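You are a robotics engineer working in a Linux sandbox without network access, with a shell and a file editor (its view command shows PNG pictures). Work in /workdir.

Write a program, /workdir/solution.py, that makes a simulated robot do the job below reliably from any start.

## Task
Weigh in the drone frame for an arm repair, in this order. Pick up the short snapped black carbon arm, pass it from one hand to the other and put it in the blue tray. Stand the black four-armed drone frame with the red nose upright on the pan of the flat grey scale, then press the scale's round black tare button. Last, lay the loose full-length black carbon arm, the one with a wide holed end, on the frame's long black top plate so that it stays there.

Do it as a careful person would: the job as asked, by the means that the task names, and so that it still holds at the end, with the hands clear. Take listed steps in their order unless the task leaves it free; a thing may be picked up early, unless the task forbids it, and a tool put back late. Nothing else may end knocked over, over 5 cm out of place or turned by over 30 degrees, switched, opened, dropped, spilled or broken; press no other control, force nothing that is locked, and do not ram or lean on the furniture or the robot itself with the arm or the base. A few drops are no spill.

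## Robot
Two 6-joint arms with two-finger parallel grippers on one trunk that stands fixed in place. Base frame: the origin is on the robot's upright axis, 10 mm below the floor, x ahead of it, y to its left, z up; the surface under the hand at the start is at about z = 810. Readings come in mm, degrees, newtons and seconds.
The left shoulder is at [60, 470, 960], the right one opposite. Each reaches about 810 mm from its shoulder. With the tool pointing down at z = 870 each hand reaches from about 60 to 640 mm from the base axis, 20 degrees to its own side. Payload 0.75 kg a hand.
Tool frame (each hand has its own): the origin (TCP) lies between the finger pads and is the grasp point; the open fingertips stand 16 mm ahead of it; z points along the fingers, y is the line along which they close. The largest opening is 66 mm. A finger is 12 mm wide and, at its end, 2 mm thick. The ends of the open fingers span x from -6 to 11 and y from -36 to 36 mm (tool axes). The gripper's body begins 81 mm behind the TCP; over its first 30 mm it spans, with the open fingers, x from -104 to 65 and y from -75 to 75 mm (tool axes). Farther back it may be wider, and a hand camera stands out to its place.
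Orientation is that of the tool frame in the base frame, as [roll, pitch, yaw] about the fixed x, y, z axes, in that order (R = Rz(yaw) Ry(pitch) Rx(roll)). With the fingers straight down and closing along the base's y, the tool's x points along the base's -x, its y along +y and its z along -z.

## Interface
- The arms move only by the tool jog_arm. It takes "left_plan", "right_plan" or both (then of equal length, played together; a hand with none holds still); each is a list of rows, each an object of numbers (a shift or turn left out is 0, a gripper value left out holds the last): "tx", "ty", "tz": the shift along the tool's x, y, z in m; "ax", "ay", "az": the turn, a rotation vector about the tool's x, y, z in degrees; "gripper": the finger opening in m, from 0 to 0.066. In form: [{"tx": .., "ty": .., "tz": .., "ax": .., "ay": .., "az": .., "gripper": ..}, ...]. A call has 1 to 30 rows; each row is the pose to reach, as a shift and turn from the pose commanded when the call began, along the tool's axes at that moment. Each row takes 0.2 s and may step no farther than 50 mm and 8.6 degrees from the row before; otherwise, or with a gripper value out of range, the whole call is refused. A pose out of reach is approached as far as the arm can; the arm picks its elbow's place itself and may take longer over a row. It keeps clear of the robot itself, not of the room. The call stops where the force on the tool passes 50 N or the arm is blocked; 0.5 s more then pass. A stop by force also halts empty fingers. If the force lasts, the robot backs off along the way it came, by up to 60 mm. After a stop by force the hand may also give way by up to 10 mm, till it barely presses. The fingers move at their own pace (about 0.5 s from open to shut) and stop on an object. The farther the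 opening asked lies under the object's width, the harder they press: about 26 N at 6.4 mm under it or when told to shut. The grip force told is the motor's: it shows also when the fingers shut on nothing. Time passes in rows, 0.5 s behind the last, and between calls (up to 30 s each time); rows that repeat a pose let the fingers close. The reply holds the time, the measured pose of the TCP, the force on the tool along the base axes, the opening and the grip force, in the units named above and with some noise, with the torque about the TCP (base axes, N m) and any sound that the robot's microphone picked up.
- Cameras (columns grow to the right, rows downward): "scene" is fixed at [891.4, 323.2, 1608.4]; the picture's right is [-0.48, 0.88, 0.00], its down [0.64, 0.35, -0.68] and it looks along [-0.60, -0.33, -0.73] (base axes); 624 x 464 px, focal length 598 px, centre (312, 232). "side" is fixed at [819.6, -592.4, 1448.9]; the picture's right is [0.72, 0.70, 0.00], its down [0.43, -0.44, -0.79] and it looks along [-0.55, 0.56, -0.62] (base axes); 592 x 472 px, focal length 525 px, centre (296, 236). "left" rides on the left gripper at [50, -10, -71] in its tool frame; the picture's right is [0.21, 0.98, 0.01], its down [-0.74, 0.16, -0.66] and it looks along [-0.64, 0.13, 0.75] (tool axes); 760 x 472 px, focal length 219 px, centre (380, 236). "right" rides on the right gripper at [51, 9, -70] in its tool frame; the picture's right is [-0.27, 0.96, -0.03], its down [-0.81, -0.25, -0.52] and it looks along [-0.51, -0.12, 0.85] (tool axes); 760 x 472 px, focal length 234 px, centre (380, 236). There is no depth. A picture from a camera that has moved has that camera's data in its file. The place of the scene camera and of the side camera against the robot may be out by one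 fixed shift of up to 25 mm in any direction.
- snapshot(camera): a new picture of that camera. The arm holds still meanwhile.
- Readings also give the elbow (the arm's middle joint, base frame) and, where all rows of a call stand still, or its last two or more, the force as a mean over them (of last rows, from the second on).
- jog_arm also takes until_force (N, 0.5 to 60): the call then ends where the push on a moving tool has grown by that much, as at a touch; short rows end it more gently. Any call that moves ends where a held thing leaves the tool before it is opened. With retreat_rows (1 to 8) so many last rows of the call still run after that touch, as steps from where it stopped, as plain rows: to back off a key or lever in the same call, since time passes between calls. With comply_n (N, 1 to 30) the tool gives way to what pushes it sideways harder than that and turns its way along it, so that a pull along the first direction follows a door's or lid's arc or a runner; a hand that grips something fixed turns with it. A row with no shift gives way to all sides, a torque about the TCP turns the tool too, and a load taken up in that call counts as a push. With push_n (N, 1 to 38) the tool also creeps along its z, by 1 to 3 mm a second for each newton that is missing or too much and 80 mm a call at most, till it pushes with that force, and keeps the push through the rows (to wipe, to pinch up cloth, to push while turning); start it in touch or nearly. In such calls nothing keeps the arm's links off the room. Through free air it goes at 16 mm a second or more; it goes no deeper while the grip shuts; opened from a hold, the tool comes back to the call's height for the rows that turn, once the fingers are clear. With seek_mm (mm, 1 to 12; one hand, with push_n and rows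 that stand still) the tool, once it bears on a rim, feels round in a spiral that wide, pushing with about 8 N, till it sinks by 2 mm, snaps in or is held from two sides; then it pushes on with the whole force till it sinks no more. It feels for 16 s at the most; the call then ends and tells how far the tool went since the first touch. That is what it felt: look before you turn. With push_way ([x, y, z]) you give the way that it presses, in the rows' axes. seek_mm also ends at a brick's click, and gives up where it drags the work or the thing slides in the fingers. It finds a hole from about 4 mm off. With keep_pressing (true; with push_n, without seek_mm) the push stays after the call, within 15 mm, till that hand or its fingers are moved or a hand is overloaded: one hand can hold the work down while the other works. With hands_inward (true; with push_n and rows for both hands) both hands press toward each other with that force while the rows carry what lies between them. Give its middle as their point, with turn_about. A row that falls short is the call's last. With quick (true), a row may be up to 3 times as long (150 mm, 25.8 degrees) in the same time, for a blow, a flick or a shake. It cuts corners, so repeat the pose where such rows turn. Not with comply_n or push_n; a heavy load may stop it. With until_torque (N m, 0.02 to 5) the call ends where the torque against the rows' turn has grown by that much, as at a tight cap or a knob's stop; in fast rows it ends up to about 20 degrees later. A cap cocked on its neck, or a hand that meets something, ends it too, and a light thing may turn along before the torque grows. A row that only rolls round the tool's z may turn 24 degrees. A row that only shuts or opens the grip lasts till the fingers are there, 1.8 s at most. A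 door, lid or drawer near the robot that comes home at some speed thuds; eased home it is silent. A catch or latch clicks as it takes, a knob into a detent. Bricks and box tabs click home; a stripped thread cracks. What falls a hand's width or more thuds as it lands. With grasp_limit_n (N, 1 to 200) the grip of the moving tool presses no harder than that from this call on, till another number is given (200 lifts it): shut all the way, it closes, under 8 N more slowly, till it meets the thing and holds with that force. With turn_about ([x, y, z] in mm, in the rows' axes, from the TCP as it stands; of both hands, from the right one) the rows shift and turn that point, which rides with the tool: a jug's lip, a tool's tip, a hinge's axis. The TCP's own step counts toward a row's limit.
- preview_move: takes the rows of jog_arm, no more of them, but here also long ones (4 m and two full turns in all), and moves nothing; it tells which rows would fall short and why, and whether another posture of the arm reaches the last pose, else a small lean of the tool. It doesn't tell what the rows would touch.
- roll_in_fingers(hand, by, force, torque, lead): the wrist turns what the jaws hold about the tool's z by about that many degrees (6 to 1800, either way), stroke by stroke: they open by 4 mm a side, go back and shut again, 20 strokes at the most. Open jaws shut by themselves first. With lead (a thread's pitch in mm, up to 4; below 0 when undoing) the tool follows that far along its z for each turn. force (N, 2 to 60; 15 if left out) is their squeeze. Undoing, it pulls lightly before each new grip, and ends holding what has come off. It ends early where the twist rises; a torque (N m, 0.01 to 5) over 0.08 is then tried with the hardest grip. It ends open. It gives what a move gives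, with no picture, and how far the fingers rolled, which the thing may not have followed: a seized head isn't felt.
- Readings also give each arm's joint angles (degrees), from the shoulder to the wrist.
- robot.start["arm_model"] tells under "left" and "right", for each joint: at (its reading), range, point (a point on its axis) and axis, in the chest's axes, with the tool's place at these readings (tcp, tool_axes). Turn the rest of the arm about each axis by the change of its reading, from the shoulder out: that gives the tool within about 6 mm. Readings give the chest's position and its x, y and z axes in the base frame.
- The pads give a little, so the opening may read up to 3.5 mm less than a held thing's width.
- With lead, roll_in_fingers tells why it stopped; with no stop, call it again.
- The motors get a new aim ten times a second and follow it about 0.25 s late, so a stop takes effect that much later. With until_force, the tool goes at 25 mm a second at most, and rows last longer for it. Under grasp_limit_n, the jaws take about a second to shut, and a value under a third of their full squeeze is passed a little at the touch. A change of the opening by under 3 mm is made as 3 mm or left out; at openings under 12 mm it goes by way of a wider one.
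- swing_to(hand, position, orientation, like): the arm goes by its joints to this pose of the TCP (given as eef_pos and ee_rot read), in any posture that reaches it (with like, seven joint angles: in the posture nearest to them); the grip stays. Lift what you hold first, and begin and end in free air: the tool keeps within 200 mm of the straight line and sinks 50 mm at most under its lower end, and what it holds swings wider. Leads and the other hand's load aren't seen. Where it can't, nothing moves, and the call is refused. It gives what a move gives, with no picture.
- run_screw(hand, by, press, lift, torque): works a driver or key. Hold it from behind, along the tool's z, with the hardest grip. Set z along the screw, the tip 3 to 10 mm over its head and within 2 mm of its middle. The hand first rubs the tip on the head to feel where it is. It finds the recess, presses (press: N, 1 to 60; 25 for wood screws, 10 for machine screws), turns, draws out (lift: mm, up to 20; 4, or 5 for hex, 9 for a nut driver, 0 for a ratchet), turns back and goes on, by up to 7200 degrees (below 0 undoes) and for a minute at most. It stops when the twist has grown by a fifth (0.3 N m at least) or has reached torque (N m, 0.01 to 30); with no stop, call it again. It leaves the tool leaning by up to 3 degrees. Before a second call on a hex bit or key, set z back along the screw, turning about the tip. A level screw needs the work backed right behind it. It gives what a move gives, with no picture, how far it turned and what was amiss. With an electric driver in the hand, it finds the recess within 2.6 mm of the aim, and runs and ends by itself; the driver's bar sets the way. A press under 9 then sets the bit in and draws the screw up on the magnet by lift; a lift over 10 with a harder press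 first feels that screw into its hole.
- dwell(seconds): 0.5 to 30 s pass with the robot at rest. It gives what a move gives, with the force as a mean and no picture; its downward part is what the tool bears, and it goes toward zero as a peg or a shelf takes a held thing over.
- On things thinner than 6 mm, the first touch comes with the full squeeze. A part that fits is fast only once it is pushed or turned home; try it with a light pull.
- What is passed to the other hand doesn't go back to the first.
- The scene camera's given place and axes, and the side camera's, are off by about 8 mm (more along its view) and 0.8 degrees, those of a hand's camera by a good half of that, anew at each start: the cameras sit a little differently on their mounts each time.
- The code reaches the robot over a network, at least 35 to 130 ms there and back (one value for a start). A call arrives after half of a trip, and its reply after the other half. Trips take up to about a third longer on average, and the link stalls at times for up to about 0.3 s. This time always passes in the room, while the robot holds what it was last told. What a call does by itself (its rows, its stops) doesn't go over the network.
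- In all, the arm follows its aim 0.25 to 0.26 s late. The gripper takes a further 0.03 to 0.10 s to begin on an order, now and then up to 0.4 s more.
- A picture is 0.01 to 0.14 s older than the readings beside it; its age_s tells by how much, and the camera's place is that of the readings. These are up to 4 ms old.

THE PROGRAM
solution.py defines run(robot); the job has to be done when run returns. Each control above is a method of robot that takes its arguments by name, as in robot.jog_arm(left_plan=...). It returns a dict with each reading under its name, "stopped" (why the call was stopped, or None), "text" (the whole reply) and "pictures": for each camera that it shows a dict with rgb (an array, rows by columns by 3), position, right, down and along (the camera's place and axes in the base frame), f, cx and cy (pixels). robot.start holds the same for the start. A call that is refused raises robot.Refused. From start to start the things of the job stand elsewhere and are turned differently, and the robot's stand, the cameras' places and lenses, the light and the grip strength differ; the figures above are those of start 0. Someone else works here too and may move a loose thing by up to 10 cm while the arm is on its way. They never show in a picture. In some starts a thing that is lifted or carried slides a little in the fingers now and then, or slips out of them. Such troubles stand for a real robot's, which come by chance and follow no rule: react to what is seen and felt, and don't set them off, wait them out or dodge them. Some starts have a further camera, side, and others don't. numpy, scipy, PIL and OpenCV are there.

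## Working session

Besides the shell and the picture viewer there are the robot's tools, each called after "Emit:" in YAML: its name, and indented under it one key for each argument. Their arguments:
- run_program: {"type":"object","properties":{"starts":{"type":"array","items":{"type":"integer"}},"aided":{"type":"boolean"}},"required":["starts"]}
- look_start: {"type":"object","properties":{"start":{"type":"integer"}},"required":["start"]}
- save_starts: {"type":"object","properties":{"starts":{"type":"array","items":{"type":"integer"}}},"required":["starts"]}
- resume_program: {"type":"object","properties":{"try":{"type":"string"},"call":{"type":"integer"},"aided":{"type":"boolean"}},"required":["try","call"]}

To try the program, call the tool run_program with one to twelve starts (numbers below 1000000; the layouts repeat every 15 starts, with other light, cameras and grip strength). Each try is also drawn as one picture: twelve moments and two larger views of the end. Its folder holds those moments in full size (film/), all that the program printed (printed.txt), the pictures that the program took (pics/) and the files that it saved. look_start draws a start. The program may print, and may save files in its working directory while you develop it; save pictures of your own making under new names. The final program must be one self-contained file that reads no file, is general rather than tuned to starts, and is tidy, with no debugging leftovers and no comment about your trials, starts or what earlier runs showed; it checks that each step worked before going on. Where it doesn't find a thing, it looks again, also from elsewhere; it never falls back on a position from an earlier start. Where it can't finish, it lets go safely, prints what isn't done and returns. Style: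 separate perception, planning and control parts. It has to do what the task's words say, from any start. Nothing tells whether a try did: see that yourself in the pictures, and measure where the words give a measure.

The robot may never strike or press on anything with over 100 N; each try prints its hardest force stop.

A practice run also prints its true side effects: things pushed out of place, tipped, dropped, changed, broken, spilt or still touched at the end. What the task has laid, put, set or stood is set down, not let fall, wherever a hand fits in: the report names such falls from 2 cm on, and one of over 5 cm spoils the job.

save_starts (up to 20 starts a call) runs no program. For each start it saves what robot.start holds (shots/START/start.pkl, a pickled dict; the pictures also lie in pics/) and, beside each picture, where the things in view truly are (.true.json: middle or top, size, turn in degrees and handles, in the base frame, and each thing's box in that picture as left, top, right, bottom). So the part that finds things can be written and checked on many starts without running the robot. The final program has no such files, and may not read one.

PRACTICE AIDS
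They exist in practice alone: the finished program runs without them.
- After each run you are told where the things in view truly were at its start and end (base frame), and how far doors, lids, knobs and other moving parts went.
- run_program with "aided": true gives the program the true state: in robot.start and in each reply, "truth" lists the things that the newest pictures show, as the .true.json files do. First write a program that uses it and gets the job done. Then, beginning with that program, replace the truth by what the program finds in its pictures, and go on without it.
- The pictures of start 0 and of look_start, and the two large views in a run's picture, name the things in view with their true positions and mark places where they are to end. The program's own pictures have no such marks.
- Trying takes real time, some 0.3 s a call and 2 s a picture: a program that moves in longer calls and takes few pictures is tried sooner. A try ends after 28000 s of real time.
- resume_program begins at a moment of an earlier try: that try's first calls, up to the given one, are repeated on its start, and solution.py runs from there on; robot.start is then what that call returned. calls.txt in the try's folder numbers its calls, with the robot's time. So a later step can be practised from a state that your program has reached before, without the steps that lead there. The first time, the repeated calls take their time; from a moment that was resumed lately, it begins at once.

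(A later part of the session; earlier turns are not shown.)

View /workdir/runs/029_start4019/film.png

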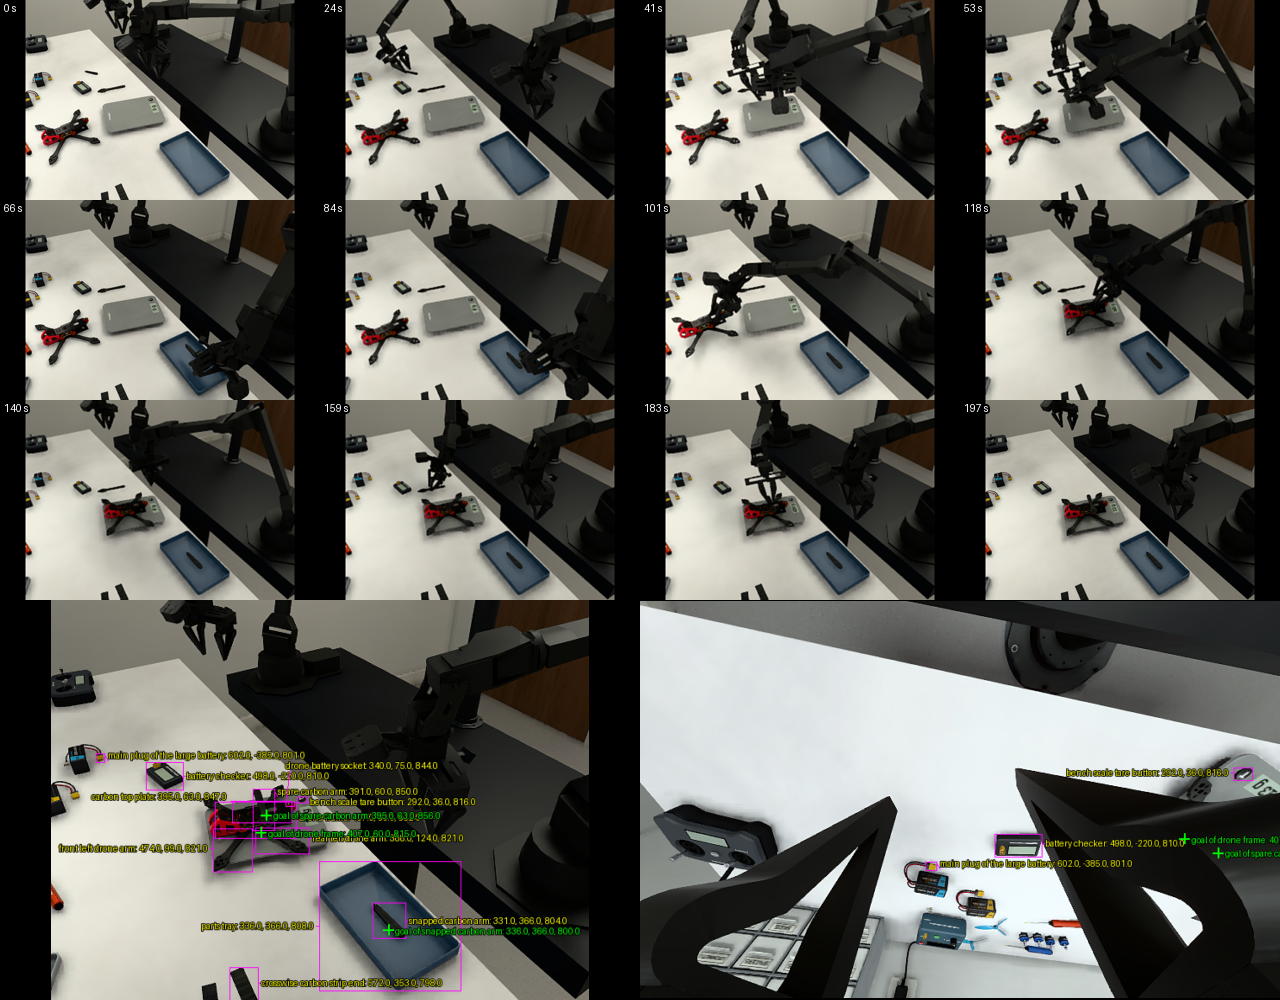

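View /workdir/runs/028_start4008/film.png

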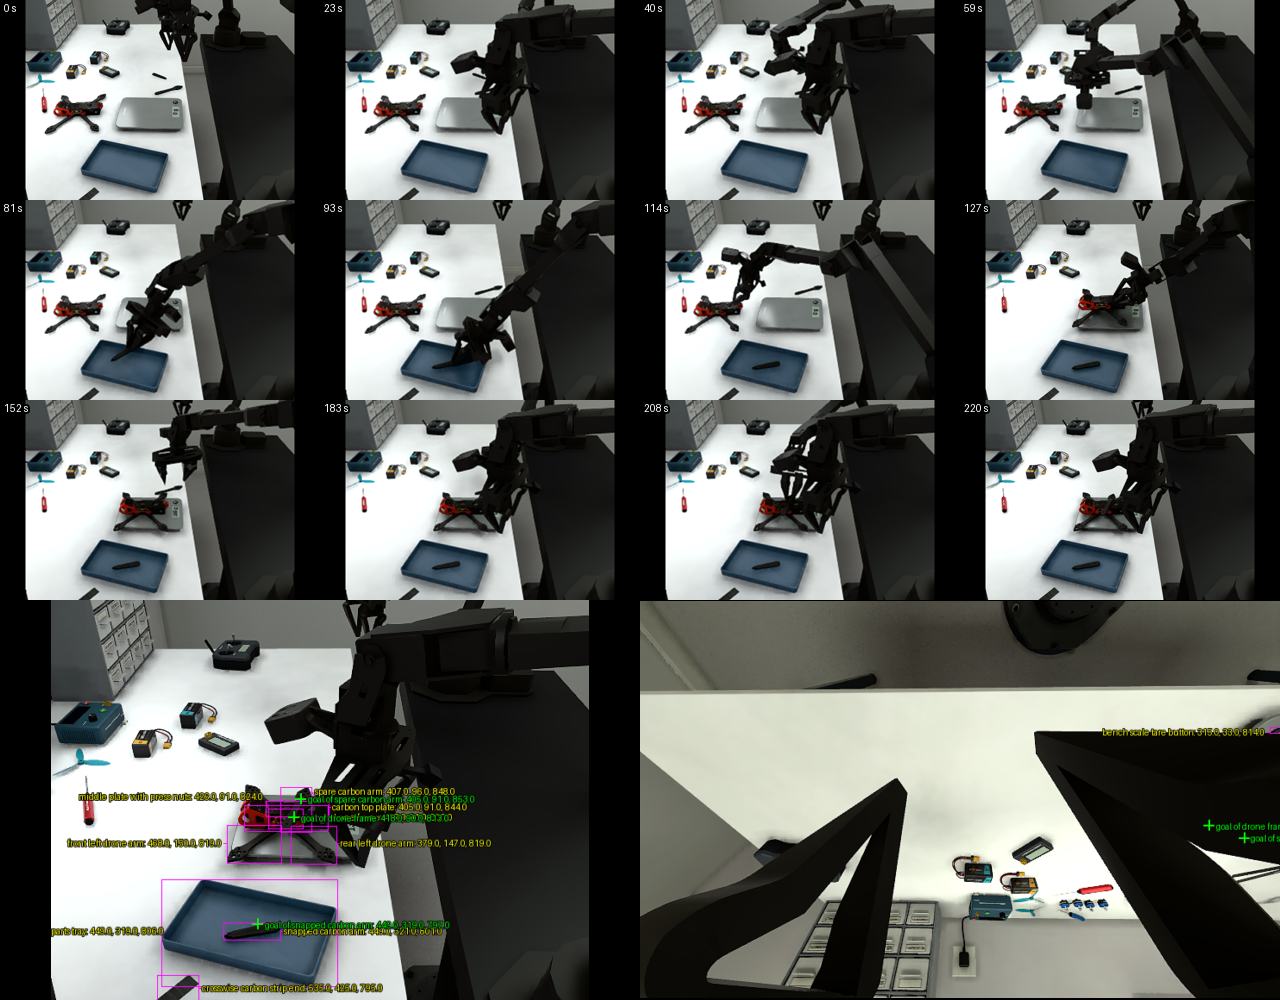

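```bash
cd /workdir; md5sum runs/028_*/solution.py runs/029_*/solution.py | awk '{print $1}' | sort | uniq -c; grep -nE "open\(|pickle|truth|imwrite|imread|np\.load|np\.save" solution.py | head
```

```text
     15 30c304acd85b5327fde06a63c4054d88
```

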